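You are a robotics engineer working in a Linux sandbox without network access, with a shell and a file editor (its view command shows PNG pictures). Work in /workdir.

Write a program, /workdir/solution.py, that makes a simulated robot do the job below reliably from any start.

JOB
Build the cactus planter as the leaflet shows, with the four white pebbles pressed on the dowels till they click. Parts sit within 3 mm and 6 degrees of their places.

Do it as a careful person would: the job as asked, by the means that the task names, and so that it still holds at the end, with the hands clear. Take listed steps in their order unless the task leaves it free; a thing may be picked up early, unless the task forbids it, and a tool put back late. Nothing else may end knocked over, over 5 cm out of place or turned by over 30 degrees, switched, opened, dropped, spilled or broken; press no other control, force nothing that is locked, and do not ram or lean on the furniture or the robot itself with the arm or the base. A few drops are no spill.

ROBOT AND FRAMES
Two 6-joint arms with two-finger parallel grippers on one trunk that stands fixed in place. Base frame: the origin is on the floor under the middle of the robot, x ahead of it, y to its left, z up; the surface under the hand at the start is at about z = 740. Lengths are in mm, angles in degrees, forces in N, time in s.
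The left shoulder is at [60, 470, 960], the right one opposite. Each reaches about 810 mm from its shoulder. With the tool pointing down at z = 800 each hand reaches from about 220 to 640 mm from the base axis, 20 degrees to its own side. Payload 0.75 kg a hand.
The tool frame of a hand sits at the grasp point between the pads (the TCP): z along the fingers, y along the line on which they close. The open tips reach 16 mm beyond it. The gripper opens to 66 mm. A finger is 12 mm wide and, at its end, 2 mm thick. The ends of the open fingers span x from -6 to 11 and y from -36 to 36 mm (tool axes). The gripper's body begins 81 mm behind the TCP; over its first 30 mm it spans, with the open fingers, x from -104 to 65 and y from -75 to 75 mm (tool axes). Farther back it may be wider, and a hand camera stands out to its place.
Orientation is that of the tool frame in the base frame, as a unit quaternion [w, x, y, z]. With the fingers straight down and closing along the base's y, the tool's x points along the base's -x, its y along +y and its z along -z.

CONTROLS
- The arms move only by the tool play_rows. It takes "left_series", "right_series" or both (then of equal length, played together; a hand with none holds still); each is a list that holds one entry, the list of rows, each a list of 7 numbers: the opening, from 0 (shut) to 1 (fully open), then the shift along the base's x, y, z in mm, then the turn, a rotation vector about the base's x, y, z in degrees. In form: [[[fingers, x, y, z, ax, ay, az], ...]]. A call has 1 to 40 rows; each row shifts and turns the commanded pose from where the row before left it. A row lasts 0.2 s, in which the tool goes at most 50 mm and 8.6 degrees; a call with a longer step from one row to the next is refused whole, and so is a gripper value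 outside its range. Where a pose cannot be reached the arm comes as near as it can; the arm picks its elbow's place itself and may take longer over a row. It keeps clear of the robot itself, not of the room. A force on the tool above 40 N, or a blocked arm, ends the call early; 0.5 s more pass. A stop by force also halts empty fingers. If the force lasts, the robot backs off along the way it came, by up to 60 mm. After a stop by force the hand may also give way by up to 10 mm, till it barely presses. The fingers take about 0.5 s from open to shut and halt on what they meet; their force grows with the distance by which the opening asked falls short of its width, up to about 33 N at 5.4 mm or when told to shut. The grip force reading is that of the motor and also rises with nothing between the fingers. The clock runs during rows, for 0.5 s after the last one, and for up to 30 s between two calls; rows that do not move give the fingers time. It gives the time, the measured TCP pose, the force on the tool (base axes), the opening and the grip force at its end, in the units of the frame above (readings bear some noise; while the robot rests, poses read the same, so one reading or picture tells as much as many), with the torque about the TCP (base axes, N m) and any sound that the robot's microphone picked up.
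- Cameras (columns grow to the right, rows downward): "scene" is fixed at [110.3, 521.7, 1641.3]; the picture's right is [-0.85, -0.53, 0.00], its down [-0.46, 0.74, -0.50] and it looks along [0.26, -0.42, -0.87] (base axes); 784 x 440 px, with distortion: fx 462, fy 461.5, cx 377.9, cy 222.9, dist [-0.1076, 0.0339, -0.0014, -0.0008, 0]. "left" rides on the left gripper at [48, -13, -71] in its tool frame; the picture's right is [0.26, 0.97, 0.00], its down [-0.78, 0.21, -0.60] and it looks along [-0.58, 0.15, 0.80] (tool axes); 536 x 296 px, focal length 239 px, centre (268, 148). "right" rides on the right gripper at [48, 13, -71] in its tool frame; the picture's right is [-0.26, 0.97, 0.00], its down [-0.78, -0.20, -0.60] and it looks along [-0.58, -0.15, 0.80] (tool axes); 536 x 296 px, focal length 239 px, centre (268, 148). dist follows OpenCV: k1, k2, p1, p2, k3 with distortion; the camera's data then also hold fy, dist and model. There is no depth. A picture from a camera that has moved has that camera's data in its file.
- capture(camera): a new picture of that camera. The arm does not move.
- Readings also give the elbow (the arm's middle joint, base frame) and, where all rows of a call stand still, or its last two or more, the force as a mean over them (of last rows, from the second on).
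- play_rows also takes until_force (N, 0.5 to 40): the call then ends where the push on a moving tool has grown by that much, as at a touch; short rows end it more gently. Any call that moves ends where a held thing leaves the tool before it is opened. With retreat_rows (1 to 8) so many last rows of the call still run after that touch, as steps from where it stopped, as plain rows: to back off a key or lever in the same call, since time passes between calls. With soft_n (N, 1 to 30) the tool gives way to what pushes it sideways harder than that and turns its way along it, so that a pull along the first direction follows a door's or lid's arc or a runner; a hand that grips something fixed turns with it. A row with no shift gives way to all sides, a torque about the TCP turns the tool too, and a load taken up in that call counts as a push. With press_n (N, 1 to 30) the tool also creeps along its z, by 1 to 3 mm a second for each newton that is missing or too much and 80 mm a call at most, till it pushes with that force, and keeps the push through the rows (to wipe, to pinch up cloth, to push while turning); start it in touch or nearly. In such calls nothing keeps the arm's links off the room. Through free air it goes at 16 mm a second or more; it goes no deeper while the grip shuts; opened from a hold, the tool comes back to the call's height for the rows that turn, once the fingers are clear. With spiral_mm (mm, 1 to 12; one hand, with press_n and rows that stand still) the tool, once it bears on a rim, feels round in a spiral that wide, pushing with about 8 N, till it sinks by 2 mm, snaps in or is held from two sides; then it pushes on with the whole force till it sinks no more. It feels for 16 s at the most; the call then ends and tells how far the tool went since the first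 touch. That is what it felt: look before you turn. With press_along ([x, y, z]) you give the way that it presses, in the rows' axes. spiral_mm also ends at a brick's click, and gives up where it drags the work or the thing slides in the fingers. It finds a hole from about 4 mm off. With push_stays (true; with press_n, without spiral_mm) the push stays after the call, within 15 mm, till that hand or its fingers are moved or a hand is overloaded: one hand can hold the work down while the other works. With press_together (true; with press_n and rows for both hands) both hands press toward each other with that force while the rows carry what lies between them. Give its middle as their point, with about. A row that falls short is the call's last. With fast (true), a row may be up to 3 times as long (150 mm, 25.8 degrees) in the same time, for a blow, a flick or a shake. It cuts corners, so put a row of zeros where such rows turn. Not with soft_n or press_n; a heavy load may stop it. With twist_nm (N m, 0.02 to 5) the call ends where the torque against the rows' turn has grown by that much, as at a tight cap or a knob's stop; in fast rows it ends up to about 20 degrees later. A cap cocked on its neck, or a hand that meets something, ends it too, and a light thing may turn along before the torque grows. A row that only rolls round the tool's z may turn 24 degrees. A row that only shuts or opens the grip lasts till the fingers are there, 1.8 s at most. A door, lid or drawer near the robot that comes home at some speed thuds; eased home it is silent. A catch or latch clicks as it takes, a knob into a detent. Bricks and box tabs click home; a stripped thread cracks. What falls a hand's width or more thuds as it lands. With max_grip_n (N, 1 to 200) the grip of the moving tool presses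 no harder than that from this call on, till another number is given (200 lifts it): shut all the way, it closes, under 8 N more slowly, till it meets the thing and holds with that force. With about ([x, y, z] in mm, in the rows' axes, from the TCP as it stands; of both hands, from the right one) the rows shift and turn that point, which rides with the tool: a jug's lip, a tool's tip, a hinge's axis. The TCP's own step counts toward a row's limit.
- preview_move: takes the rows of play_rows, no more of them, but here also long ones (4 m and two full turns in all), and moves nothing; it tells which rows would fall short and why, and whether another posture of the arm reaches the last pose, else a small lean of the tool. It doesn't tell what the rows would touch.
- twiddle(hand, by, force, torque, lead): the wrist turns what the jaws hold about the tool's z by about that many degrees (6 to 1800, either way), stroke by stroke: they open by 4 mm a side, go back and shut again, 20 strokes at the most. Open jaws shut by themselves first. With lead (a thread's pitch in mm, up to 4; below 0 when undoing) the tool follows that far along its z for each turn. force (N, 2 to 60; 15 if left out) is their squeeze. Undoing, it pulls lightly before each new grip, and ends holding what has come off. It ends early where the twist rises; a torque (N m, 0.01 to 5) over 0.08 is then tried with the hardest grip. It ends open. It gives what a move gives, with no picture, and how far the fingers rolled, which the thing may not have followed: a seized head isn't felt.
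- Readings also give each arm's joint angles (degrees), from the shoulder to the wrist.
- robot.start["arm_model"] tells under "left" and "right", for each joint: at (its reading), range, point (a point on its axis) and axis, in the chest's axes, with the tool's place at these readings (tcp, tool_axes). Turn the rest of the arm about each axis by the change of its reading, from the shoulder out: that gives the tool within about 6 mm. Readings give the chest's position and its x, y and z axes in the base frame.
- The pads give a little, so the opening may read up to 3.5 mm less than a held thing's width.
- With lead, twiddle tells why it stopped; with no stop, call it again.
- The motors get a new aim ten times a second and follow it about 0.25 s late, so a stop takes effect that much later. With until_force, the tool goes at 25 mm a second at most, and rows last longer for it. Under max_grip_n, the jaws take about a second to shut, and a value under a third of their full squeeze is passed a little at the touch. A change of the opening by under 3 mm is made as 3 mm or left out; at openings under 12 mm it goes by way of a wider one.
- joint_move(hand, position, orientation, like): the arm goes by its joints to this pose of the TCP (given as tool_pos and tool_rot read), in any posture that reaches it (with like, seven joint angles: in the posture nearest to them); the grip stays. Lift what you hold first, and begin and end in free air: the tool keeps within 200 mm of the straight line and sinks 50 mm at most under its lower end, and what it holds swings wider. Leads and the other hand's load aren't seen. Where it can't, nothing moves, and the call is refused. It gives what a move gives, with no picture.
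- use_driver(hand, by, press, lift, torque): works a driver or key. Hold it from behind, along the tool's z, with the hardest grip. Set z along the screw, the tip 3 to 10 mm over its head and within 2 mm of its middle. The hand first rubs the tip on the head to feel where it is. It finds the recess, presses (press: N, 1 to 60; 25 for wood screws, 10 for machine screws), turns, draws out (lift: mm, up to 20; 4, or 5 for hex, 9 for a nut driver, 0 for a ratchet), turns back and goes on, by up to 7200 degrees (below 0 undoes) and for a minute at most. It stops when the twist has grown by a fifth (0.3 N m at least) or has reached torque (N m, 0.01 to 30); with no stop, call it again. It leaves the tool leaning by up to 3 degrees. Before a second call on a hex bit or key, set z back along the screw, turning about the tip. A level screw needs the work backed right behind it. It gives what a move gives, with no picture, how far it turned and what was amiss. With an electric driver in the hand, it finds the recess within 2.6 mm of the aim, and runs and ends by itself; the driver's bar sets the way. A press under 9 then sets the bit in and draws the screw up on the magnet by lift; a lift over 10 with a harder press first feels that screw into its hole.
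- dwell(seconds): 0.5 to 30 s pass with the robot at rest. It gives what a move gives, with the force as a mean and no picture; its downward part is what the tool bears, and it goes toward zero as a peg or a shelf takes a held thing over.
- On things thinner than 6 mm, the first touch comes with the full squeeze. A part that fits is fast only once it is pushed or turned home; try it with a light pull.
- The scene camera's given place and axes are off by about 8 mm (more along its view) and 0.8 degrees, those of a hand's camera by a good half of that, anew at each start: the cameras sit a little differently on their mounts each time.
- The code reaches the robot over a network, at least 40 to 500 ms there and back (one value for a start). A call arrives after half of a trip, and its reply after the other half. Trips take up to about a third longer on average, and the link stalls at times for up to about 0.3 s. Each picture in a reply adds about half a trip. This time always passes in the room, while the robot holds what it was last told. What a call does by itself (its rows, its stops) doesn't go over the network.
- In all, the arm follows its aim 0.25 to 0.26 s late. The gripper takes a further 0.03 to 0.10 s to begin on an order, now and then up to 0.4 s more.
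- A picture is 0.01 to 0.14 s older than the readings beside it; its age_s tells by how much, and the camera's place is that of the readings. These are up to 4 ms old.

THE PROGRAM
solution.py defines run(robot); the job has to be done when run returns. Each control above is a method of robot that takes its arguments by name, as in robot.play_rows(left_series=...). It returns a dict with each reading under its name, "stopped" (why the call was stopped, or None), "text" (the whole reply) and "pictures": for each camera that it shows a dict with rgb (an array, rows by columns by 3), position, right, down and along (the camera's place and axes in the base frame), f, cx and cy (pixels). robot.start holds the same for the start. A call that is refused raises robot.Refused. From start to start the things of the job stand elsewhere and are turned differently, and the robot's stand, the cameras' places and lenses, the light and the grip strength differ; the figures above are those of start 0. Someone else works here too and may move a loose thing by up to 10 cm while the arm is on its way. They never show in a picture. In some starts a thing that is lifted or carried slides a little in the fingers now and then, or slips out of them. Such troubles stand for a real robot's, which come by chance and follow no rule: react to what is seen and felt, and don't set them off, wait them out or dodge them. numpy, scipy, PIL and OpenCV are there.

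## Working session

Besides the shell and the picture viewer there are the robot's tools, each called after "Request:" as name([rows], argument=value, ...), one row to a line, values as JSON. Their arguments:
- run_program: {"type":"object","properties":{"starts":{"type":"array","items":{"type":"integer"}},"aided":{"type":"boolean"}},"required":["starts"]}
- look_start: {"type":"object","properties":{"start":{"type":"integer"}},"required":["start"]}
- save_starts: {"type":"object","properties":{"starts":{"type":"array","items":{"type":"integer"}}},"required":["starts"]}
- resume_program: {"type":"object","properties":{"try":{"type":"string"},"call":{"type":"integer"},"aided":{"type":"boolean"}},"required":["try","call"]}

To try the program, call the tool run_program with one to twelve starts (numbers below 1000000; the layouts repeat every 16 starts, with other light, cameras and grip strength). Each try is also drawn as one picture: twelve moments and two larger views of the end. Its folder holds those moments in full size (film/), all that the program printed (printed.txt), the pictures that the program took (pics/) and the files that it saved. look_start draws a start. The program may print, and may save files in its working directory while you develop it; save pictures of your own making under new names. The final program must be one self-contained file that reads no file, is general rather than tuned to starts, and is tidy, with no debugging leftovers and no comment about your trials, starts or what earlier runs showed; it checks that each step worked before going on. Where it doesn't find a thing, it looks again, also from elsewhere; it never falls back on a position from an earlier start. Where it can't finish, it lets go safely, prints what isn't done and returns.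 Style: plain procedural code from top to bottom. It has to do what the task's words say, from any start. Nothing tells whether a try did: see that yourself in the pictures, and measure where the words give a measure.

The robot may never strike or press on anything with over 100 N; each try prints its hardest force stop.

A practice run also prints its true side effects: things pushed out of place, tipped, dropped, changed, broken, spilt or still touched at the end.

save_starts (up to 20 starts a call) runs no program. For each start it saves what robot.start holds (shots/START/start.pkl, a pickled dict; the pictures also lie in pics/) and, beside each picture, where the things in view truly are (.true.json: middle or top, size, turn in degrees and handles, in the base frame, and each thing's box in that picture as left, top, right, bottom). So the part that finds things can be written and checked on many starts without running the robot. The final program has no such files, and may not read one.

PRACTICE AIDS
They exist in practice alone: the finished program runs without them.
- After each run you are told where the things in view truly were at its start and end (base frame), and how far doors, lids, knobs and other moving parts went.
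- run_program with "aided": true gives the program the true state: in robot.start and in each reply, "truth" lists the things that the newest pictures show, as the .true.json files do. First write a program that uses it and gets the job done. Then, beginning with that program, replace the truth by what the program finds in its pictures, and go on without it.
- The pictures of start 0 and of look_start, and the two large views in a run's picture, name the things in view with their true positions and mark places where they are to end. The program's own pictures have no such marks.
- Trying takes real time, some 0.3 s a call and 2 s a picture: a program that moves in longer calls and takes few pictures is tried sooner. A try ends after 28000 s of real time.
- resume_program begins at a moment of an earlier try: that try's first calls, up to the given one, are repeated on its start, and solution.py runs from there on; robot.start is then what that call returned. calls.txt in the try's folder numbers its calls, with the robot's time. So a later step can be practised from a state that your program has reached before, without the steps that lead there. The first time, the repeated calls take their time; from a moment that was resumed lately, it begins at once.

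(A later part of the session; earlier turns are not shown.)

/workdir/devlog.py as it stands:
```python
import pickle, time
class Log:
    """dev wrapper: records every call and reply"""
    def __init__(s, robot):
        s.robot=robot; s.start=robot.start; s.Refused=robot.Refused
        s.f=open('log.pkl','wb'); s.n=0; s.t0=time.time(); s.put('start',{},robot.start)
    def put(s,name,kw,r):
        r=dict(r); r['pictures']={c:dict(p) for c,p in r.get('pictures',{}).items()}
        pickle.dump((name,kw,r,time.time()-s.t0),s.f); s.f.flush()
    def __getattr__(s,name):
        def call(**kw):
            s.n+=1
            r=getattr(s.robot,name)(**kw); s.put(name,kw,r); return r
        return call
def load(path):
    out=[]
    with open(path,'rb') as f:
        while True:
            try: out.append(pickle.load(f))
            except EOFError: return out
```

```bash
cd /workdir; python3 -c "import matplotlib" ; cat > plot.py <<'E'
import numpy as np, cv2
COL=[(200,0,0),(0,0,220),(0,150,0),(0,140,220),(160,0,160),(150,150,0),(0,0,0),(120,120,120)]
def panel(series,title='',w=700,h=200,dots=False):
    """series: list of (x,y) or y"""
    S=[(np.arange(len(s)),np.asarray(s,float)) if not isinstance(s,tuple) else (np.asarray(s[0],float),np.asarray(s[1],float)) for s in series]
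    x0=min(np.nanmin(x) for x,y in S);x1=max(np.nanmax(x) for x,y in S);y0=min(np.nanmin(y) for x,y in S);y1=max(np.nanmax(y) for x,y in S)
    if y1-y0<1e-9:y1=y0+1
    if x1-x0<1e-9:x1=x0+1
    im=np.full((h,w,3),255,np.uint8)
    P=lambda x,y:(int(50+(x-x0)/(x1-x0)*(w-60)),int(h-18-(y-y0)/(y1-y0)*(h-36)))
    for v in np.linspace(y0,y1,5):
        cv2.line(im,P(x0,v),P(x1,v),(225,225,225));cv2.putText(im,'%.2f'%v,(0,P(x0,v)[1]+4),0,.38,(0,0,0))
    for v in np.linspace(x0,x1,6): cv2.putText(im,'%.1f'%v,(P(v,y0)[0]-18,h-3),0,.38,(0,0,0))
    if y0<0<y1: cv2.line(im,P(x0,0),P(x1,0),(150,150,150))
    for (x,y),c in zip(S,COL*5):
        pts=[P(a,b) for a,b in zip(x,y) if np.isfinite(b)]
        if not dots: cv2.polylines(im,[np.array(pts)],False,c,1,cv2.LINE_AA)
        for p in pts: cv2.circle(im,p,2,c,-1)
    cv2.putText(im,title,(55,12),0,.45,(0,0,0))
    return im
def grid(ims,n):
    H=max(i.shape[0] for i in ims);W=max(i.shape[1] for i in ims)
    ims=[cv2.copyMakeBorder(i,0,H-i.shape[0],0,W-i.shape[1],cv2.BORDER_CONSTANT) for i in ims]
    while len(ims)%n: ims.append(np.zeros_like(ims[0]))
    return np.vstack([np.hstack(ims[i:i+n]) for i in range(0,len(ims),n)])
E
cat > kin0.py <<'E'
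import numpy as np
from scipy.spatial.transform import Rotation as Rot
def rot(q): return Rot.from_quat([q[1],q[2],q[3],q[0]]).as_matrix()
def Ry(a): c,s=np.cos(a),np.sin(a); return np.array([[c,0,s],[0,1,0],[-s,0,c]])
def Rz(a): c,s=np.cos(a),np.sin(a); return np.array([[c,-s,0],[s,c,0],[0,0,1]])
def Rx(a): c,s=np.cos(a),np.sin(a); return np.array([[1,0,0],[0,c,-s],[0,s,c]])
T0=np.array([[0,0,1.],[0,1,0],[-1,0,0]])   # tool axes at zero pose
T0=np.array([[0,0,1.],[0,1,0],[-1,0,0]])
def fk(h,q):
    s=1 if h=='right' else -1
    q=np.radians(q)
    R=Rz(s*q[0])@Ry(q[1]); p=np.array([60,-470*s,960.])+R@[60,0,300]
    R=R@Ry(q[2]-np.pi/2); p=p+R@[300,0,0]
    R=R@Rx(s*q[3])@Ry(q[4]); p=p+R@[199.7,0,0]
    return p,R@Rx(s*q[5])@T0
def ik(h,p,R):
    s=1 if h=='right' else -1
    w=p-199.7*R[:,2]-[60,-470*s,960.]
    a=np.arctan2(w[1],w[0]); r=np.hypot(w[0],w[1]); d=np.hypot(r,w[2]); U=np.hypot(60,300)
    e=np.arctan2(w[2],r)
    up=e+np.arccos(np.clip((U*U+d*d-9e4)/(2*U*d),-1,1)); fo=e-np.arccos(np.clip((9e4+d*d-U*U)/(600*d),-1,1))
    q2=np.pi/2-up-np.arctan2(60,300); q3=-fo-q2+np.pi/2
    M=(Rz(a)@Ry(-fo)).T@R@T0.T
    q5=np.arccos(np.clip(M[0,0],-1,1)); q4=np.arctan2(M[1,0],-M[2,0]); q6=np.arctan2(M[0,1],M[0,2])
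    return np.degrees([s*a,q2,q3,s*q4,q5,s*q6])
E
python3 - <<'E'
import devlog,numpy as np,cv2,plot
from kin0 import *
np.set_printoptions(precision=2,suppress=True,linewidth=200)
ims=[]
for run in ['004_start3','004_start4']:
    L=devlog.load(f'runs/{run}/log.pkl'); r=L[0][2]
    for h in ['left','right']:
        print(ik(h,np.array(r[h+'_tool_pos']),rot(r[h+'_tool_rot'])),r['arm_model'][h]['at'])
    p=np.array(r['right_tool_pos']);R=rot(r['right_tool_rot']);C=[];M=[];J=[]
    for n,kw,r,t in L[1:]:
        for w in np.array(kw['right_series'][0]):
            p=p+w[1:4];R=Rot.from_rotvec(np.radians(w[4:])).as_matrix()@R
        C.append(ik('right',p,R));M.append(ik('right',np.array(r['right_tool_pos']),rot(r['right_tool_rot'])));J.append(np.delete(r['right_joint angles'],2))
    C,M,J=map(np.array,(C,M,J)); print((M-J).mean(0),(M-J).std(0))
    ims.append(np.vstack([plot.panel([M[:,j]-C[:,j],np.clip(np.diff(C[:,j],prepend=C[0,j]),-.3,.3)],f'j{j} meas-cmd, dcmd',h=150,w=800) for j in range(6)]))
cv2.imwrite('v/a.png',np.hstack(ims))
E
```

```text
[11.14  8.32 95.4  -0.12 77.46 11.17] [11.13, 8.46, 0.0, 95.25, -0.09, 77.53, 11.11]
[55.62 33.39 56.26  0.17 91.73 55.17] [55.62, 33.49, 0.0, 56.1, 0.18, 91.82, 55.09]
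[ 0.01 -0.11  0.14 -0.05 -0.07  0.06] [0.03 0.05 0.07 0.05 0.07 0.05]
[40.14  6.   88.49 -0.02 86.74 40.03] [40.14, 6.07, 0.0, 88.43, 0.02, 86.72, 39.96]
[52.65 19.9  68.35  0.01 93.06 52.31] [52.65, 20.0, 0.0, 68.22, 0.03, 93.11, 52.33]
[-0.   -0.1   0.13 -0.03 -0.06  0.06] [0.03 0.05 0.08 0.05 0.08 0.07]Traceback (most recent call last):
  File "<string>", line 1, in <module>
    import matplotlib
ModuleNotFoundError: No module named 'matplotlib'
```

View /workdir/v/a.png

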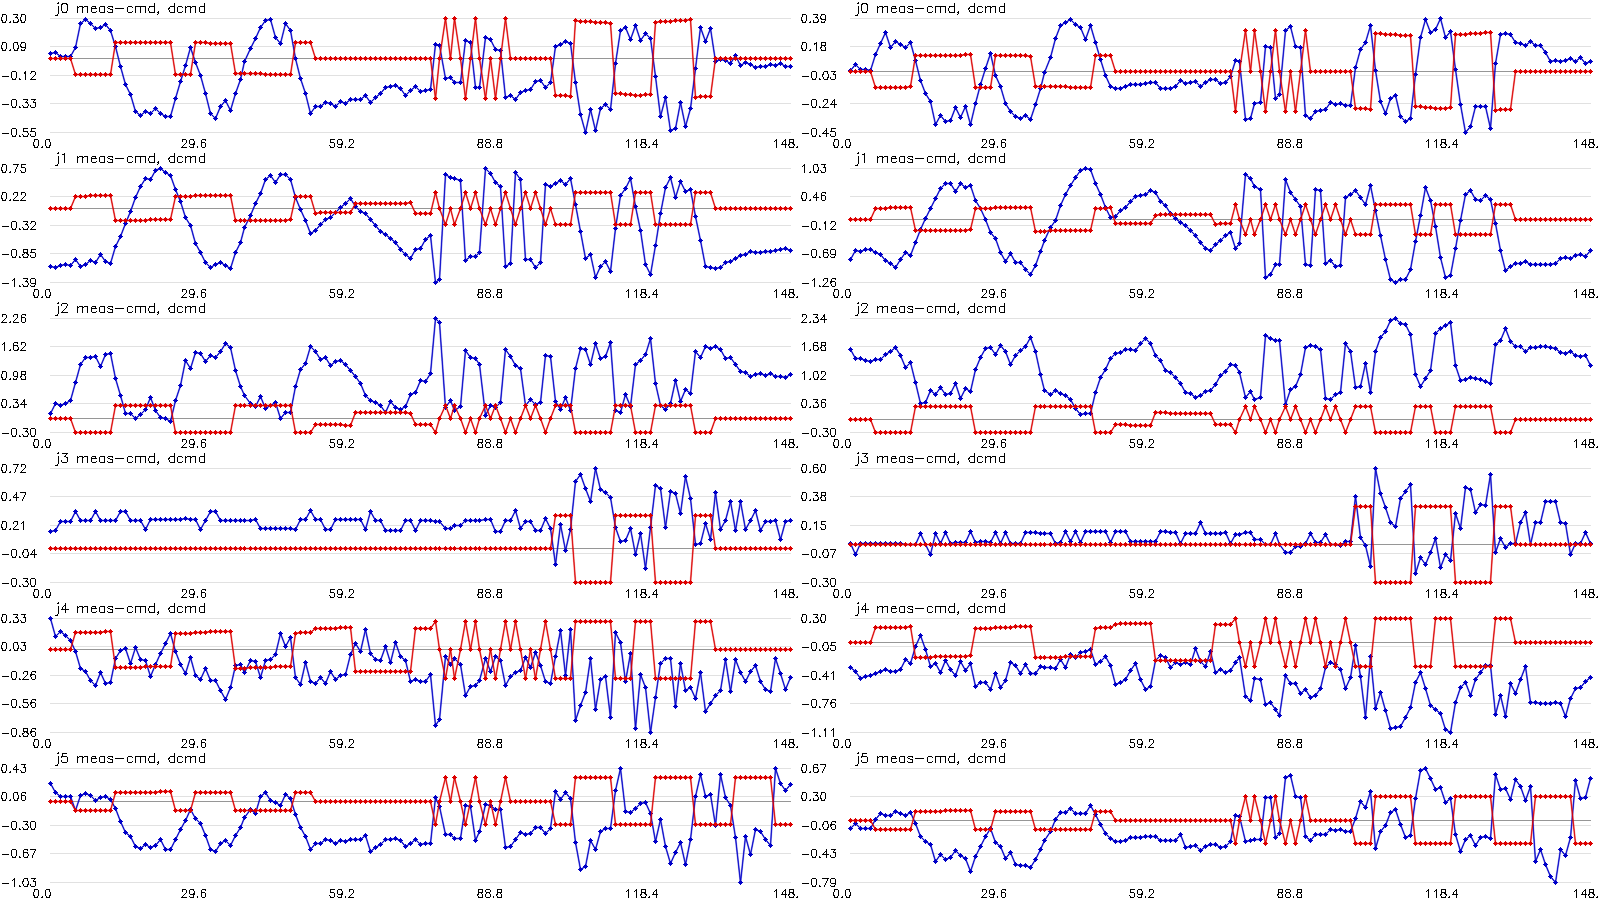

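```bash
cd /workdir; sed -i 's/\[60,0,300\]/[59.55,0,300]/; s/np.hypot(60,300)/np.hypot(59.55,300)/; s/np.arctan2(60,300)/np.arctan2(59.55,300)/' kin0.py
cat > solution.py <<'E'
import numpy as np, cv2, os, sys
sys.path.insert(0,'/workdir')
import devlog
from kin0 import *
def run(robot):
    robot=devlog.Log(robot)
    r=robot.start
    rng=np.random.default_rng(int(r['left_tool_pos'][0]*10))
    cmd={h:(np.array(r[h+'_tool_pos']),rot(r[h+'_tool_rot'])) for h in ('left','right')}
    def goq(h,q1,op=1.0):
        nonlocal r
        q0=ik(h,*cmd[h]); n=int(np.abs((q1-q0)/[3.5,4,5,6,6,7]).max())+2
        while True:
            P=[fk(h,q0+(q1-q0)*t) for t in np.linspace(0,1,n+1)]
            rows=[[op,*(b[0]-a[0]),*np.degrees(Rot.from_matrix(b[1]@a[1].T).as_rotvec())] for a,b in zip(P,P[1:])]
            A=np.array(rows)
            if np.linalg.norm(A[:,1:4],axis=1).max()<48 and np.linalg.norm(A[:,4:],axis=1).max()<8.4: break
            n+=1
        rows=A.tolist()
        for i in range(0,len(rows),40): r=robot.play_rows(**{h+'_series':[rows[i:i+40]]})
        cmd[h]=P[-1]
    def safe(h,q0,q1):
        for t in np.linspace(0,1,12):
            p,R=fk(h,q0+(q1-q0)*t)
            pts=np.array([[0,0,16],[65,75,-81],[65,-75,-81],[-104,75,-81],[-104,-75,-81],[55,0,-60]])@R.T+p
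            if pts[:,2].min()<830 or pts[:,0].max()>740: return False
        return True
    D=np.diag([-1.,1,-1])
    park={'left':ik('left',np.array([330,560,1050.]),D),'right':ik('right',np.array([330,-560,1050.]),D)}
    goq('left',park['left']);goq('right',park['right'])
    things=robot.capture(camera='scene')['truth']
    for h in ('right','left'):
        s=1 if h=='right' else -1
        k=0
        while k<22:
            t=things[rng.integers(len(things))]
            c=np.array(t['centre'])
            if c[1]*s>150 or t['name'] not in ('planter base','gravel bed','slat board','long slat','short slat','flat pebble cactus'): continue
            if h=='left' and t['name']=='long slat' and rng.random()<.6: continue
            az=np.arctan2(c[1]+470*s,c[0]-60)+rng.uniform(-1.7,1.7)
            R=Rz(az)@Ry(-np.radians(rng.uniform(-20,25)))@Rx(rng.normal()*.12)@D
            v=np.array([-np.sin(.38),-.15*s,np.cos(.38)])
            p=c-R@(v*rng.uniform(150,330)+[48,13*s,-71])
            q=ik(h,p,R)
            if not(-30<q[1]<66 and q[2]>15 and 20<q[4]<120 and abs(q[3])<70 and abs(q[5])<160) or np.linalg.norm(fk(h,q)[0]-p)>1: continue
            if not safe(h,q,q): continue
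            q0=ik(h,*cmd[h])
            if k and not safe(h,q0,q): continue
            goq(h,q); robot.capture(camera=h); k+=1
            if k%5==0:
                for j in (1,-1):
                    goq(h,q+j*np.array([2,0,0,3,3,3])); goq(h,q); robot.capture(camera=h)
        p,R=cmd[h]; goq(h,ik(h,p*[.85,1,0]+[0,-60*s,1000],D))
        goq(h,park[h])
        for op in (0.75,0.33,0):
            goq(h,park[h],op); robot.dwell(seconds=.5); robot.capture(camera=h)
E
```

```text
(no output)
```

Request:
run_program(starts=[0,3,5,8,10,11], aided=true)

```text
start 0: the program ran to its end; ended at 327 s after 161 calls; force stops 0; side effects: none; picture: runs/005_start0/film.png
truly, at the start (base frame, mm): planter base middle [510.0, 32.0, 774.0], turned 54.0 degrees; long slat middle [346.0, 194.0, 754.0], turned -1.0 degrees; long slat middle [393.0, 260.0, 754.0], turned 11.0 degrees; long slat middle [374.0, 362.0, 754.0], turned 11.0 degrees; long slat middle [364.0, 413.0, 754.0], turned 11.0 degrees; short slat middle [269.0, -35.0, 746.0], turned 116.0 degrees; short slat middle [529.0, 291.0, 751.0], turned 125.0 degrees; gravel bed middle [407.0, -225.0, 774.0], turned -90.0 degrees; round pebble cactus middle [481.0, -391.0, 765.0], turned -102.0 degrees; tall pebble cactus middle [304.0, -15.0, 752.0], turned 93.0 degrees; flat pebble cactus middle [255.0, -254.0, 771.0], turned -4.0 degrees; pebble finial middle [343.0, 95.0, 750.0], turned -80.0 degrees; pebble finial middle [541.0, -375.0, 750.0], turned -136.0 degrees; pebble finial middle [318.0, -321.0, 758.0], turned -172.0 degrees; slat board middle [383.0, 311.0, 744.0], turned -79.0 degrees; cactus board middle [410.0, -225.0, 753.0], turned -90.0 degrees
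truly, at the end (base frame, mm): planter base middle [510.0, 32.0, 774.0], turned 54.0 degrees; long slat middle [346.0, 194.0, 754.0], turned -1.0 degrees; long slat middle [393.0, 260.0, 754.0], turned 11.0 degrees; long slat middle [374.0, 362.0, 754.0], turned 11.0 degrees; long slat middle [364.0, 413.0, 754.0], turned 11.0 degrees; short slat middle [269.0, -35.0, 746.0], turned 116.0 degrees; short slat middle [529.0, 291.0, 751.0], turned 125.0 degrees; gravel bed middle [407.0, -225.0, 774.0], turned -90.0 degrees; round pebble cactus middle [481.0, -391.0, 765.0], turned -102.0 degrees; tall pebble cactus middle [304.0, -15.0, 752.0], turned 93.0 degrees; flat pebble cactus middle [255.0, -254.0, 771.0], turned -4.0 degrees; pebble finial middle [343.0, 95.0, 750.0], turned -80.0 degrees; pebble finial middle [541.0, -375.0, 750.0], turned -136.0 degrees; pebble finial middle [318.0, -321.0, 758.0], turned -172.0 degrees; pebble finial middle [466.0, -447.0, 750.0], turned 147.0 degrees; slat board middle [383.0, 311.0, 744.0], turned -79.0 degrees

start 3: the program ran to its end; ended at 290 s after 161 calls; force stops 0; side effects: none; picture: runs/005_start3/film.png
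truly, at the start (base frame, mm): planter base middle [553.0, 133.0, 774.0], turned 166.0 degrees; long slat middle [460.0, 261.0, 754.0], turned 0.0 degrees; long slat middle [460.0, 313.0, 754.0], turned 0.0 degrees; long slat middle [460.0, 417.0, 754.0], turned 0.0 degrees; long slat middle [460.0, 469.0, 754.0], turned 0.0 degrees; short slat middle [396.0, 365.0, 754.0], turned 0.0 degrees; short slat middle [308.0, 280.0, 746.0], turned 88.0 degrees; gravel bed middle [479.0, -144.0, 774.0], turned -85.0 degrees; round pebble cactus middle [372.0, -231.0, 765.0], turned -140.0 degrees; tall pebble cactus middle [588.0, -312.0, 775.0], turned -55.0 degrees; flat pebble cactus middle [581.0, -10.0, 771.0], turned -79.0 degrees; pebble finial middle [374.0, 126.0, 750.0], turned -24.0 degrees; pebble finial middle [499.0, 25.0, 750.0], turned 33.0 degrees; pebble finial middle [347.0, 193.0, 750.0], turned -152.0 degrees; pebble finial middle [319.0, -8.0, 750.0], turned -165.0 degrees; slat board middle [460.0, 365.0, 744.0], turned -90.0 degrees
truly, at the end (base frame, mm): planter base middle [553.0, 133.0, 774.0], turned 166.0 degrees; long slat middle [460.0, 261.0, 754.0], turned 0.0 degrees; long slat middle [460.0, 313.0, 754.0], turned 0.0 degrees; long slat middle [460.0, 417.0, 754.0], turned 0.0 degrees; long slat middle [460.0, 469.0, 754.0], turned 0.0 degrees; short slat middle [396.0, 365.0, 754.0], turned 0.0 degrees; short slat middle [308.0, 280.0, 746.0], turned 88.0 degrees; gravel bed middle [479.0, -144.0, 774.0], turned -85.0 degrees; round pebble cactus middle [372.0, -231.0, 765.0], turned -140.0 degrees; tall pebble cactus middle [588.0, -312.0, 775.0], turned -55.0 degrees; flat pebble cactus middle [581.0, -10.0, 771.0], turned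 -79.0 degrees; pebble finial middle [374.0, 126.0, 750.0], turned -24.0 degrees; pebble finial middle [499.0, 25.0, 750.0], turned 33.0 degrees; pebble finial middle [347.0, 193.0, 750.0], turned -152.0 degrees; pebble finial middle [319.0, -8.0, 750.0], turned -165.0 degrees; slat board middle [460.0, 365.0, 744.0], turned -90.0 degrees

start 5: the program ran to its end; ended at 211 s after 161 calls; force stops 0; side effects: none; picture: runs/005_start5/film.png
truly, at the start (base frame, mm): planter base middle [577.0, -27.0, 774.0], turned -94.0 degrees; long slat middle [406.0, 79.0, 752.0], turned 124.0 degrees; long slat middle [463.0, 212.0, 754.0], turned 4.0 degrees; long slat middle [455.0, 316.0, 754.0], turned 4.0 degrees; long slat middle [451.0, 368.0, 754.0], turned 4.0 degrees; short slat middle [468.0, 471.0, 746.0], turned 135.0 degrees; short slat middle [548.0, 129.0, 753.0], turned -143.0 degrees; gravel bed middle [457.0, -275.0, 774.0], turned -90.0 degrees; round pebble cactus middle [384.0, -193.0, 766.0], turned 27.0 degrees; tall pebble cactus middle [352.0, -71.0, 775.0], turned -173.0 degrees; flat pebble cactus middle [586.0, -357.0, 771.0], turned 163.0 degrees; pebble finial middle [363.0, -482.0, 750.0], turned 179.0 degrees; pebble finial middle [623.0, -430.0, 750.0], turned 19.0 degrees; pebble finial middle [438.0, -460.0, 750.0], turned 111.0 degrees; pebble finial middle [430.0, -48.0, 750.0], turned 117.0 degrees; slat board middle [459.0, 264.0, 744.0], turned -86.0 degrees
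truly, at the end (base frame, mm): planter base middle [577.0, -27.0, 774.0], turned -94.0 degrees; long slat middle [406.0, 79.0, 752.0], turned 124.0 degrees; long slat middle [463.0, 212.0, 754.0], turned 4.0 degrees; long slat middle [455.0, 316.0, 754.0], turned 4.0 degrees; long slat middle [451.0, 368.0, 754.0], turned 4.0 degrees; short slat middle [468.0, 471.0, 746.0], turned 135.0 degrees; short slat middle [548.0, 129.0, 753.0], turned -143.0 degrees; gravel bed middle [457.0, -275.0, 774.0], turned -90.0 degrees; round pebble cactus middle [384.0, -193.0, 766.0], turned 27.0 degrees; tall pebble cactus middle [352.0, -71.0, 775.0], turned -173.0 degrees; flat pebble cactus middle [586.0, -357.0, 771.0], turned 163.0 degrees; pebble finial middle [363.0, -482.0, 750.0], turned 179.0 degrees; pebble finial middle [623.0, -430.0, 750.0], turned 19.0 degrees; pebble finial middle [438.0, -460.0, 750.0], turned 111.0 degrees; pebble finial middle [430.0, -48.0, 750.0], turned 117.0 degrees; cactus board middle [460.0, -275.0, 753.0], turned -90.0 degrees

start 8: the program ran to its end; ended at 249 s after 161 calls; force stops 0; side effects: none; picture: runs/005_start8/film.png
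truly, at the start (base frame, mm): planter base middle [560.0, -17.0, 774.0], turned -73.0 degrees; long slat middle [482.0, 157.0, 754.0], turned 8.0 degrees; long slat middle [475.0, 209.0, 754.0], turned 8.0 degrees; long slat middle [460.0, 312.0, 754.0], turned 8.0 degrees; long slat middle [453.0, 363.0, 754.0], turned 8.0 degrees; short slat middle [374.0, 55.0, 746.0], turned -26.0 degrees; short slat middle [484.0, 510.0, 746.0], turned -151.0 degrees; gravel bed middle [457.0, -275.0, 774.0], turned -90.0 degrees; round pebble cactus middle [563.0, -343.0, 773.0], turned -7.0 degrees; tall pebble cactus middle [337.0, -361.0, 775.0], turned -113.0 degrees; flat pebble cactus middle [592.0, -277.0, 771.0], turned -126.0 degrees; pebble finial middle [364.0, -23.0, 750.0], turned -42.0 degrees; pebble finial middle [621.0, -175.0, 750.0], turned 74.0 degrees; pebble finial middle [377.0, -506.0, 750.0], turned -91.0 degrees; pebble finial middle [446.0, -465.0, 750.0], turned -45.0 degrees; cactus board middle [460.0, -275.0, 753.0], turned -90.0 degrees
truly, at the end (base frame, mm): planter base middle [560.0, -17.0, 774.0], turned -73.0 degrees; long slat middle [482.0, 157.0, 754.0], turned 8.0 degrees; long slat middle [475.0, 209.0, 754.0], turned 8.0 degrees; long slat middle [460.0, 312.0, 754.0], turned 8.0 degrees; long slat middle [453.0, 363.0, 754.0], turned 8.0 degrees; short slat middle [374.0, 55.0, 746.0], turned -26.0 degrees; short slat middle [484.0, 510.0, 746.0], turned -151.0 degrees; gravel bed middle [457.0, -275.0, 774.0], turned -90.0 degrees; round pebble cactus middle [563.0, -343.0, 773.0], turned -7.0 degrees; flat pebble cactus middle [592.0, -277.0, 771.0], turned -126.0 degrees; pebble finial middle [364.0, -23.0, 750.0],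 turned -42.0 degrees; pebble finial middle [621.0, -175.0, 750.0], turned 74.0 degrees; pebble finial middle [377.0, -506.0, 750.0], turned -91.0 degrees; pebble finial middle [446.0, -465.0, 750.0], turned -45.0 degrees; cactus board middle [460.0, -275.0, 753.0], turned -90.0 degrees

start 10: the program ran to its end; ended at 249 s after 161 calls; force stops 0; side effects: none; picture: runs/005_start10/film.png
truly, at the start (base frame, mm): planter base middle [522.0, -24.0, 774.0], turned -91.0 degrees; long slat middle [469.0, 135.0, 754.0], turned 0.0 degrees; long slat middle [463.0, 223.0, 754.0], turned 173.0 degrees; long slat middle [471.0, 291.0, 754.0], turned 0.0 degrees; long slat middle [439.0, 357.0, 754.0], turned -167.0 degrees; short slat middle [394.0, 67.0, 746.0], turned 167.0 degrees; short slat middle [638.0, 109.0, 746.0], turned 83.0 degrees; gravel bed middle [483.0, -282.0, 774.0], turned -95.0 degrees; round pebble cactus middle [566.0, -435.0, 765.0], turned 179.0 degrees; tall pebble cactus middle [330.0, -342.0, 775.0], turned 16.0 degrees; flat pebble cactus middle [300.0, -258.0, 771.0], turned 36.0 degrees; pebble finial middle [628.0, -70.0, 750.0], turned 140.0 degrees; pebble finial middle [342.0, -72.0, 750.0], turned -11.0 degrees; pebble finial middle [534.0, -147.0, 751.0], turned 9.0 degrees; pebble finial middle [435.0, -11.0, 750.0], turned 178.0 degrees; slat board middle [470.0, 239.0, 744.0], turned -90.0 degrees
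truly, at the end (base frame, mm): planter base middle [522.0, -24.0, 774.0], turned -91.0 degrees; long slat middle [469.0, 135.0, 754.0], turned 0.0 degrees; long slat middle [463.0, 223.0, 754.0], turned 173.0 degrees; long slat middle [471.0, 291.0, 754.0], turned 0.0 degrees; long slat middle [439.0, 357.0, 754.0], turned -167.0 degrees; short slat middle [394.0, 67.0, 746.0], turned 167.0 degrees; short slat middle [638.0, 109.0, 746.0], turned 83.0 degrees; gravel bed middle [483.0, -282.0, 774.0], turned -95.0 degrees; round pebble cactus middle [566.0, -435.0, 765.0], turned 179.0 degrees; tall pebble cactus middle [330.0, -342.0, 775.0], turned 16.0 degrees; flat pebble cactus middle [300.0, -258.0, 771.0], turned 36.0 degrees; pebble finial middle [628.0, -70.0, 750.0], turned 140.0 degrees; pebble finial middle [342.0, -72.0, 750.0], turned -11.0 degrees; pebble finial middle [534.0, -147.0, 751.0], turned 9.0 degrees; pebble finial middle [435.0, -11.0, 750.0], turned 178.0 degrees; cactus board middle [486.0, -282.0, 753.0], turned -95.0 degrees

start 11: the program ran to its end; ended at 249 s after 161 calls; force stops 0; side effects: none; picture: runs/005_start11/film.png
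truly, at the start (base frame, mm): planter base middle [562.0, -104.0, 774.0], turned 0.0 degrees; long slat middle [447.0, 68.0, 754.0], turned -2.0 degrees; long slat middle [448.0, 120.0, 754.0], turned -2.0 degrees; long slat middle [452.0, 224.0, 754.0], turned -2.0 degrees; long slat middle [454.0, 276.0, 754.0], turned -2.0 degrees; short slat middle [654.0, 82.0, 746.0], turned 114.0 degrees; short slat middle [425.0, -163.0, 746.0], turned -98.0 degrees; gravel bed middle [462.0, -317.0, 774.0], turned -94.0 degrees; round pebble cactus middle [382.0, -539.0, 765.0], turned 4.0 degrees; tall pebble cactus middle [418.0, -12.0, 775.0], turned 97.0 degrees; flat pebble cactus middle [292.0, -346.0, 771.0], turned 175.0 degrees; pebble finial middle [606.0, -295.0, 750.0], turned 60.0 degrees; pebble finial middle [351.0, -30.0, 750.0], turned -143.0 degrees; pebble finial middle [296.0, -402.0, 750.0], turned -176.0 degrees; pebble finial middle [626.0, -518.0, 750.0], turned -69.0 degrees; cactus board middle [439.0, -364.0, 753.0], turned -86.0 degrees
truly, at the end (base frame, mm): planter base middle [562.0, -104.0, 774.0], turned 0.0 degrees; long slat middle [448.0, 120.0, 754.0], turned -2.0 degrees; long slat middle [452.0, 224.0, 754.0], turned -2.0 degrees; long slat middle [454.0, 276.0, 754.0], turned -2.0 degrees; short slat middle [654.0, 82.0, 746.0], turned 114.0 degrees; short slat middle [425.0, -163.0, 746.0], turned -98.0 degrees; gravel bed middle [462.0, -317.0, 774.0], turned -94.0 degrees; round pebble cactus middle [382.0, -539.0, 765.0], turned 4.0 degrees; flat pebble cactus middle [292.0, -346.0, 771.0], turned 175.0 degrees; pebble finial middle [606.0, -295.0, 750.0], turned 60.0 degrees; pebble finial middle [351.0, -30.0, 750.0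], turned -143.0 degrees; pebble finial middle [296.0, -402.0, 750.0], turned -176.0 degrees; pebble finial middle [626.0, -518.0, 750.0], turned -69.0 degrees; cactus board middle [439.0, -364.0, 753.0], turned -86.0 degrees
```

```bash
cd /workdir; stat -c '%y %n' runs/005_*/solution.py runs/005_*/log.pkl; df -h . | tail -1
```

```text
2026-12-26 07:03:36.945729598 +0000 runs/005_start0/solution.py
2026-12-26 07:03:36.175668187 +0000 runs/005_start10/solution.py
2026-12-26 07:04:01.347127291 +0000 runs/005_start11/solution.py
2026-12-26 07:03:35.444396534 +0000 runs/005_start3/solution.py
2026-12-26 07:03:35.779411734 +0000 runs/005_start5/solution.py
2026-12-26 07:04:02.659472310 +0000 runs/005_start8/solution.py
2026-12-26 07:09:35.084504002 +0000 runs/005_start0/log.pkl
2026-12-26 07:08:27.512501152 +0000 runs/005_start10/log.pkl
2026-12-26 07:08:57.636502423 +0000 runs/005_start11/log.pkl
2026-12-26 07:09:02.956502647 +0000 runs/005_start3/log.pkl
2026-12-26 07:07:55.080499784 +0000 runs/005_start5/log.pkl
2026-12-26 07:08:54.676502298 +0000 runs/005_start8/log.pkl
/dev/vda        252G  1.7G   80G   3% /
```

```bash
cd /workdir
python3 - <<'E'
import devlog,numpy as np,cv2,plot
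ims=[]
for s in (0,5,8,10,11):
    L=devlog.load(f'runs/005_start{s}/log.pkl')
    P=[(i,c,p) for i,(n,kw,r,t) in enumerate(L) for c,p in r['pictures'].items() if c!='scene' and i>0]
    for i,c,p in [P[k] for k in (1,9,40)]:
        im=p['rgb'][...,::-1].copy(); cv2.putText(im,f'{s}:{i}{c[0]}',(5,290),0,.5,(0,255,255)); ims.append(im)
cv2.imwrite('v/a.png',plot.grid(ims,3))
E
```

```text
(no output)
```

View /workdir/v/a.png

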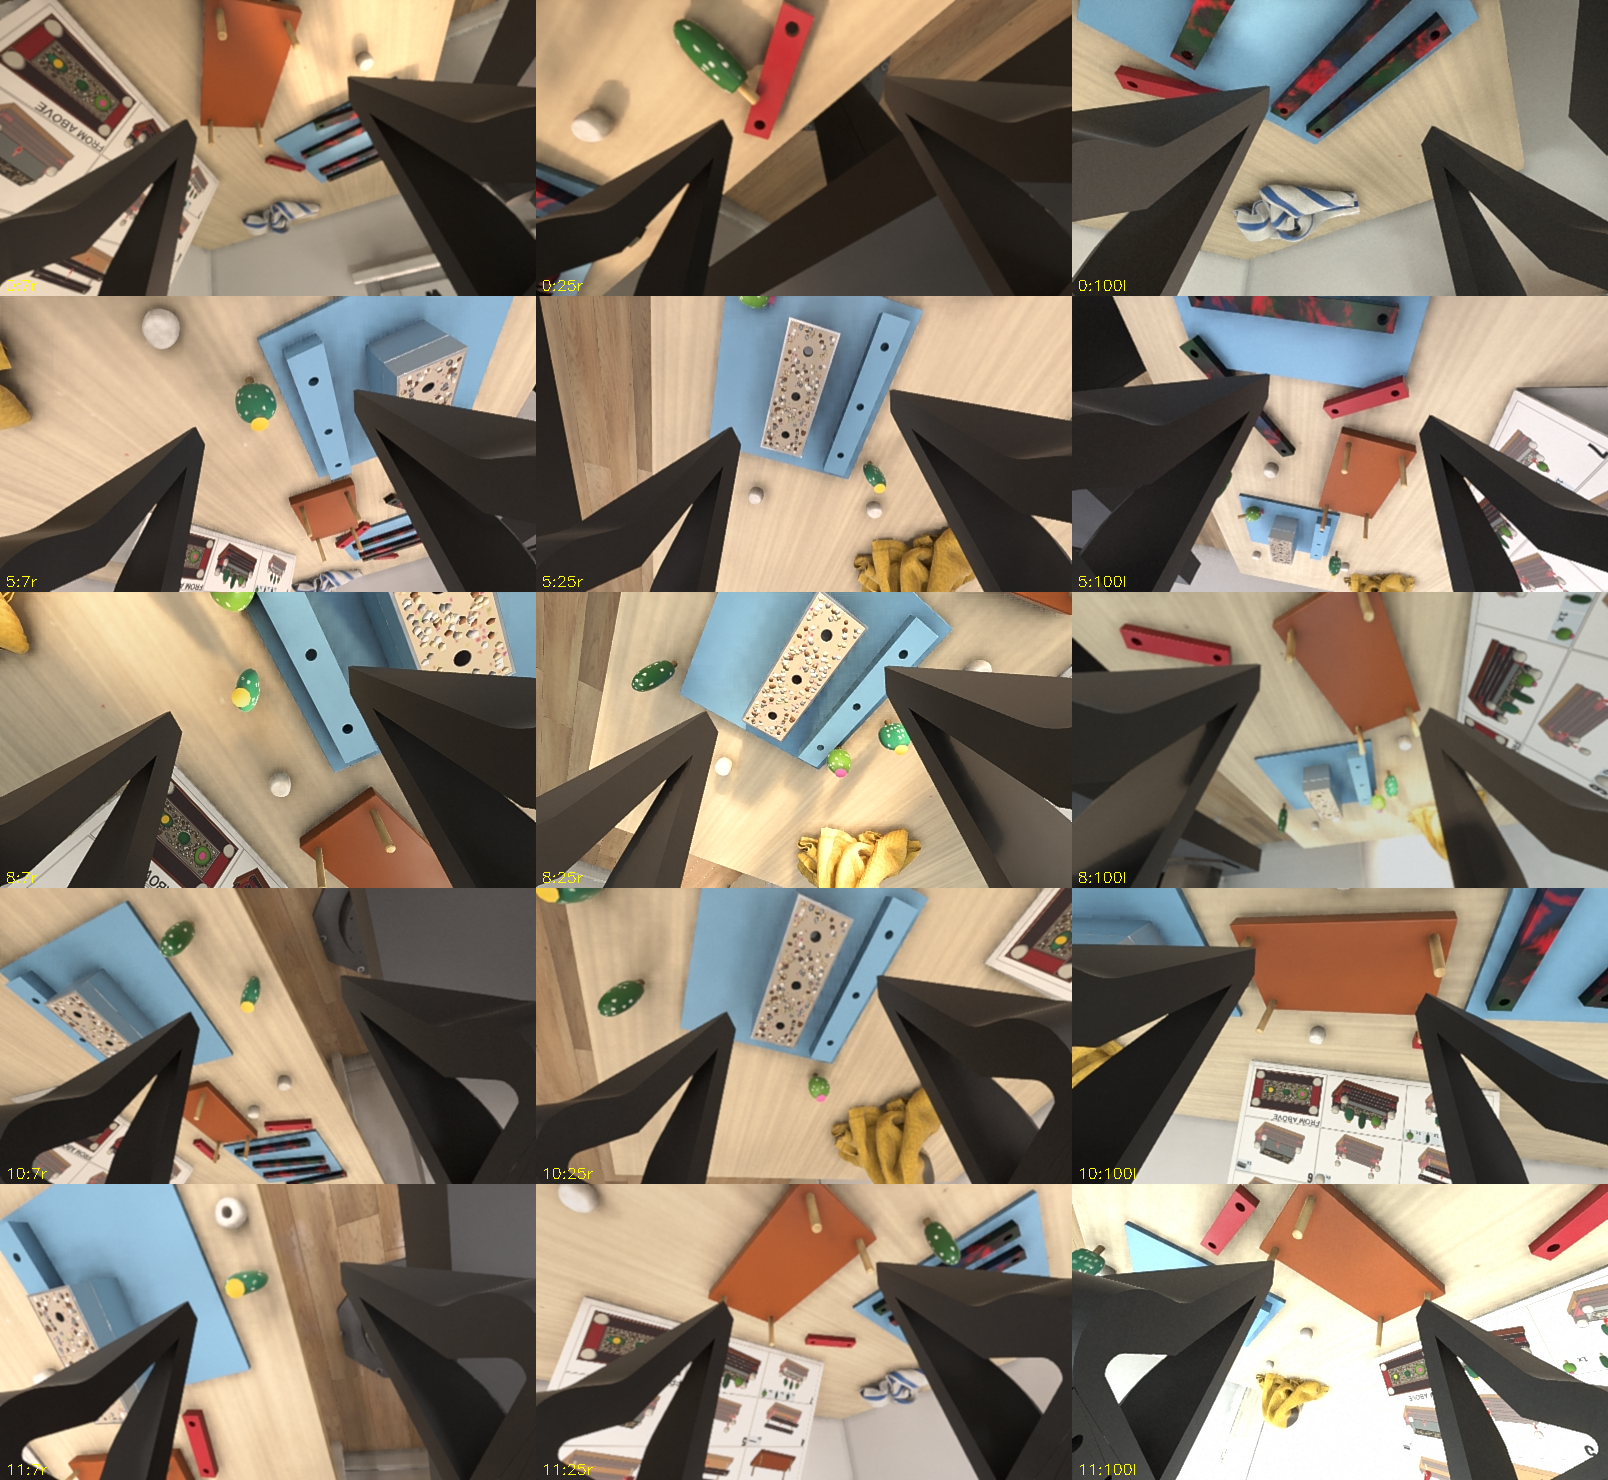

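```bash
cd /workdir; python3 - <<'E'
import devlog,numpy as np,cv2,plot
L=devlog.load(f'runs/005_start5/log.pkl')
P=[(i,c,p,L[i-1][2][c+'_gripper_width']) for i,(n,kw,r,t) in enumerate(L) for c,p in r['pictures'].items() if c!='scene' and i>0]
R=[x for x in P if x[1]=='right'][-4:]
ims=[]
for i,c,p,w in R:
    im=(255*(p['rgb'][...,::-1]/255.)**.6).astype(np.uint8); im=cv2.resize(im,None,fx=1.6,fy=1.6,interpolation=cv2.INTER_CUBIC); cv2.putText(im,f'{i}{c[0]} {w}',(5,20),0,.5,(0,255,255)); ims.append(im)
cv2.imwrite('v/a.png',plot.grid(ims,2))
from kin0 import *
for i,c,p,w in [P[3],P[10],P[40],P[50]]:
    r=L[i-1][2]; R=rot(r[c+'_tool_rot']); print(c,R.T@(p['position']-r[c+'_tool_pos']),np.round([R.T@p[k] for k in('right','down','along')],3).tolist(),p['f'],p['age_s'])
E
```

```text
right [ 48.16359402  10.89314982 -71.35473004] [[-0.256, 0.967, -0.002], [-0.776, -0.206, -0.595], [-0.576, -0.151, 0.803]] 238.9 0.024
right [ 48.60593022  13.75186932 -70.66002857] [[-0.254, 0.967, 0.001], [-0.775, -0.203, -0.599], [-0.579, -0.153, 0.801]] 238.9 0.015
left [ 47.59861771 -12.21878478 -71.5089707 ] [[0.256, 0.967, -0.001], [-0.777, 0.205, -0.595], [-0.575, 0.153, 0.804]] 238.9 0.033
left [ 47.66992517 -12.07053093 -71.88727646] [[0.257, 0.966, 0.0], [-0.777, 0.207, -0.595], [-0.575, 0.153, 0.804]] 238.9 0.039
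```

View /workdir/v/a.png

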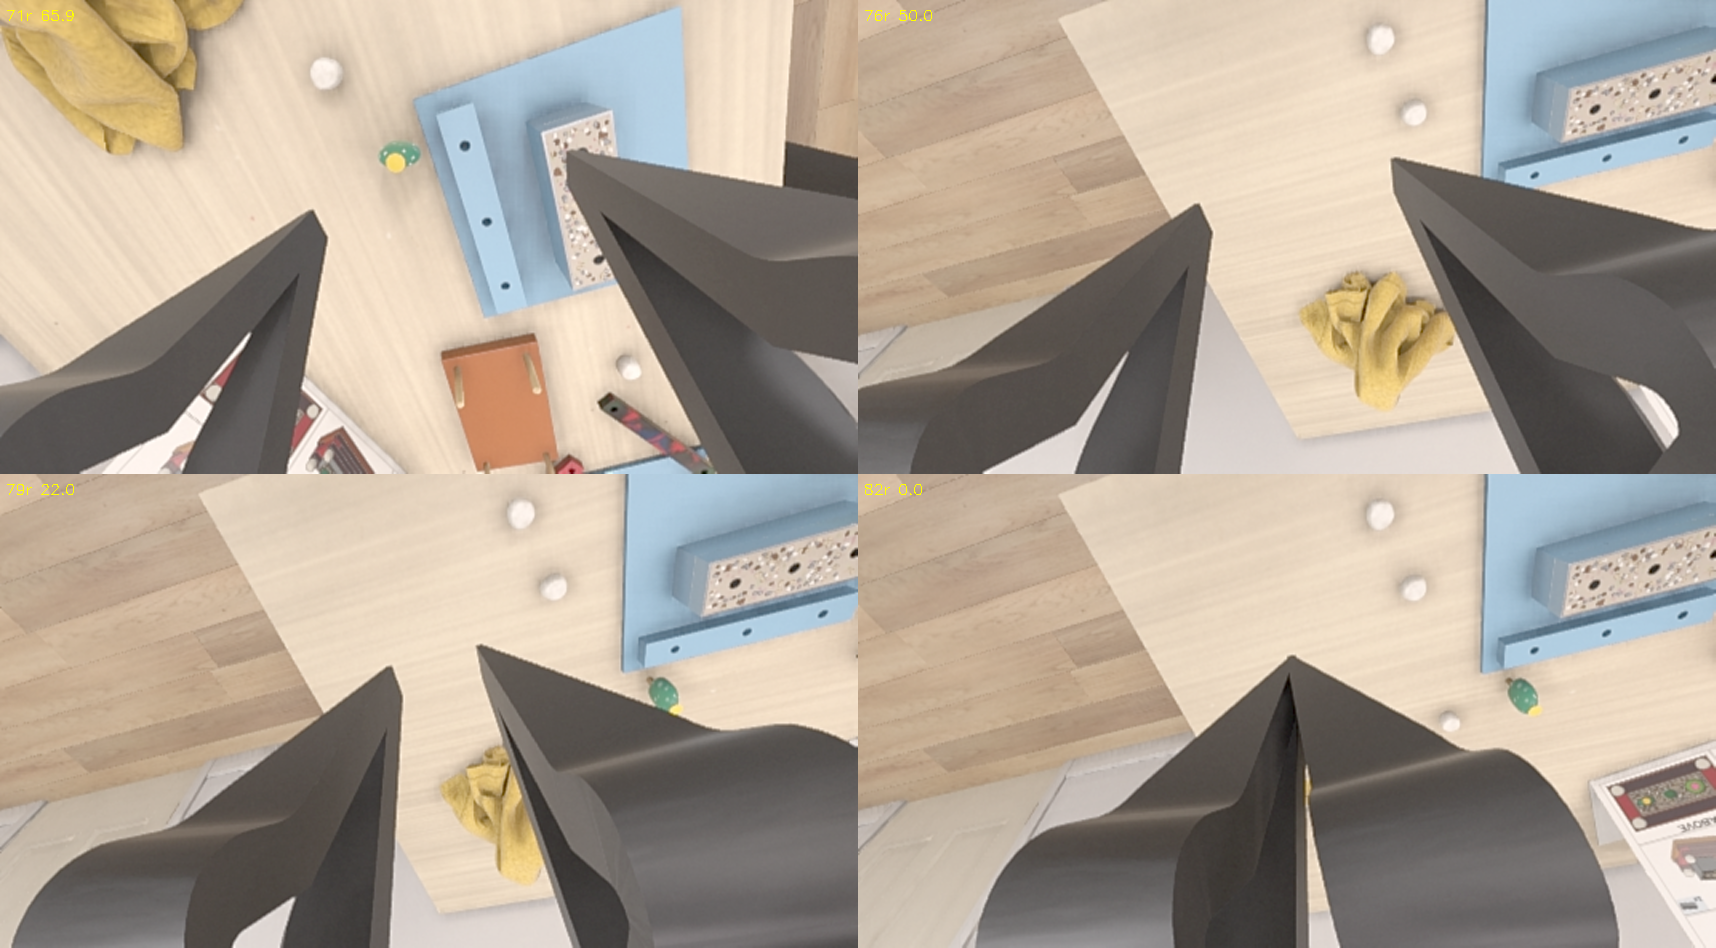

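```bash
cd /workdir; cat > boxfit.py <<'E'
import devlog,numpy as np,itertools
from kin0 import *
from scipy.optimize import least_squares
CO=np.array(list(itertools.product((-.5,.5),repeat=3)))
def camR(p): return np.array([p['right'],p['down'],p['along']]).T
def corners(t,d=(0,0,0)):
    return (CO*t['size'])@Rz(np.radians(t['yaw']+d[2])).T+[t['centre'][0]+d[0],t['centre'][1]+d[1],np.mean(t['foot_top_z'])]
def boxres(p,things,R,c,D=None):
    out=[]
    for t in things:
        if 'box' not in t or t['tilt']>1 or t['name']=='leaflet': continue
        X=(corners(t,D[(t['name'],tuple(t['centre']))] if D else (0,0,0))-c)@R
        if X[:,2].min()<20: continue
        uv=X[:,:2]/X[:,2:]*p['f']+[p['cx'],p['cy']]
        b=np.r_[uv.min(0),uv.max(0)]; B=np.array(t['box']); ok=(B>[1,1,1,1])&(B<[533,293,533,293])
        out.append((t['name'],np.where(ok,b-B,0)))
    return out
if __name__=='__main__':
    np.set_printoptions(precision=1,suppress=True,linewidth=200)
    L=devlog.load(f'runs/005_start5/log.pkl')
    for i in (7,25,100):
        r=L[i][2]; h,p=list(r['pictures'].items())[0]
        f=lambda x:boxres(p,r['truth'],camR(p)@Rot.from_rotvec(np.radians(x[:3])).as_matrix(),p['position']+x[3:])
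        s=least_squares(lambda x:np.concatenate([v for n,v in f(x)]),np.zeros(6),loss='soft_l1')
        print(s.x,f(s.x))
E
python3 boxfit.py
```

```text
Traceback (most recent call last):
  File "/workdir/boxfit.py", line 24, in <module>
    s=least_squares(lambda x:np.concatenate([v for n,v in f(x)]),np.zeros(6),loss='soft_l1')
  File "/workdir/boxfit.py", line 24, in <lambda>
    s=least_squares(lambda x:np.concatenate([v for n,v in f(x)]),np.zeros(6),loss='soft_l1')
                             ~~~~~~~~~~~~~~^^^^^^^^^^^^^^^^^^^^^
ValueError: need at least one array to concatenate
```

```bash
cd /workdir; python3 - <<'E'
import devlog
L=devlog.load(f'runs/005_start5/log.pkl')
print(L[7][2]['truth'][:3]); print(L[25][2]['truth'][:2])
E
ls runs/005_start5/pics | head -12
```

```text
[{'name': 'planter base', 'centre': [577.0, -27.0, 774.0], 'size': [196.0, 106.0, 67.0], 'yaw': -94.0, 'tilt': 0, 'foot_top_z': [740.0, 807.0]}, {'name': 'long slat', 'centre': [406.0, 79.0, 752.0], 'size': [190.0, 22.0, 13.0], 'yaw': 124.0, 'tilt': 3, 'foot_top_z': [740.0, 763.0]}, {'name': 'long slat', 'centre': [463.0, 212.0, 754.0], 'size': [190.0, 22.0, 13.0], 'yaw': 4.0, 'tilt': 0, 'foot_top_z': [748.0, 761.0]}]
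[{'name': 'planter base', 'centre': [577.0, -27.0, 774.0], 'size': [196.0, 106.0, 67.0], 'yaw': -94.0, 'tilt': 0, 'foot_top_z': [740.0, 807.0]}, {'name': 'long slat', 'centre': [406.0, 79.0, 752.0], 'size': [190.0, 22.0, 13.0], 'yaw': 124.0, 'tilt': 3, 'foot_top_z': [740.0, 763.0]}]
000_left.json
000_left.png
000_right.json
000_right.png
000_scene.json
000_scene.png
004_scene.json
004_scene.png
006_right.json
006_right.png
008_right.json
008_right.png
```

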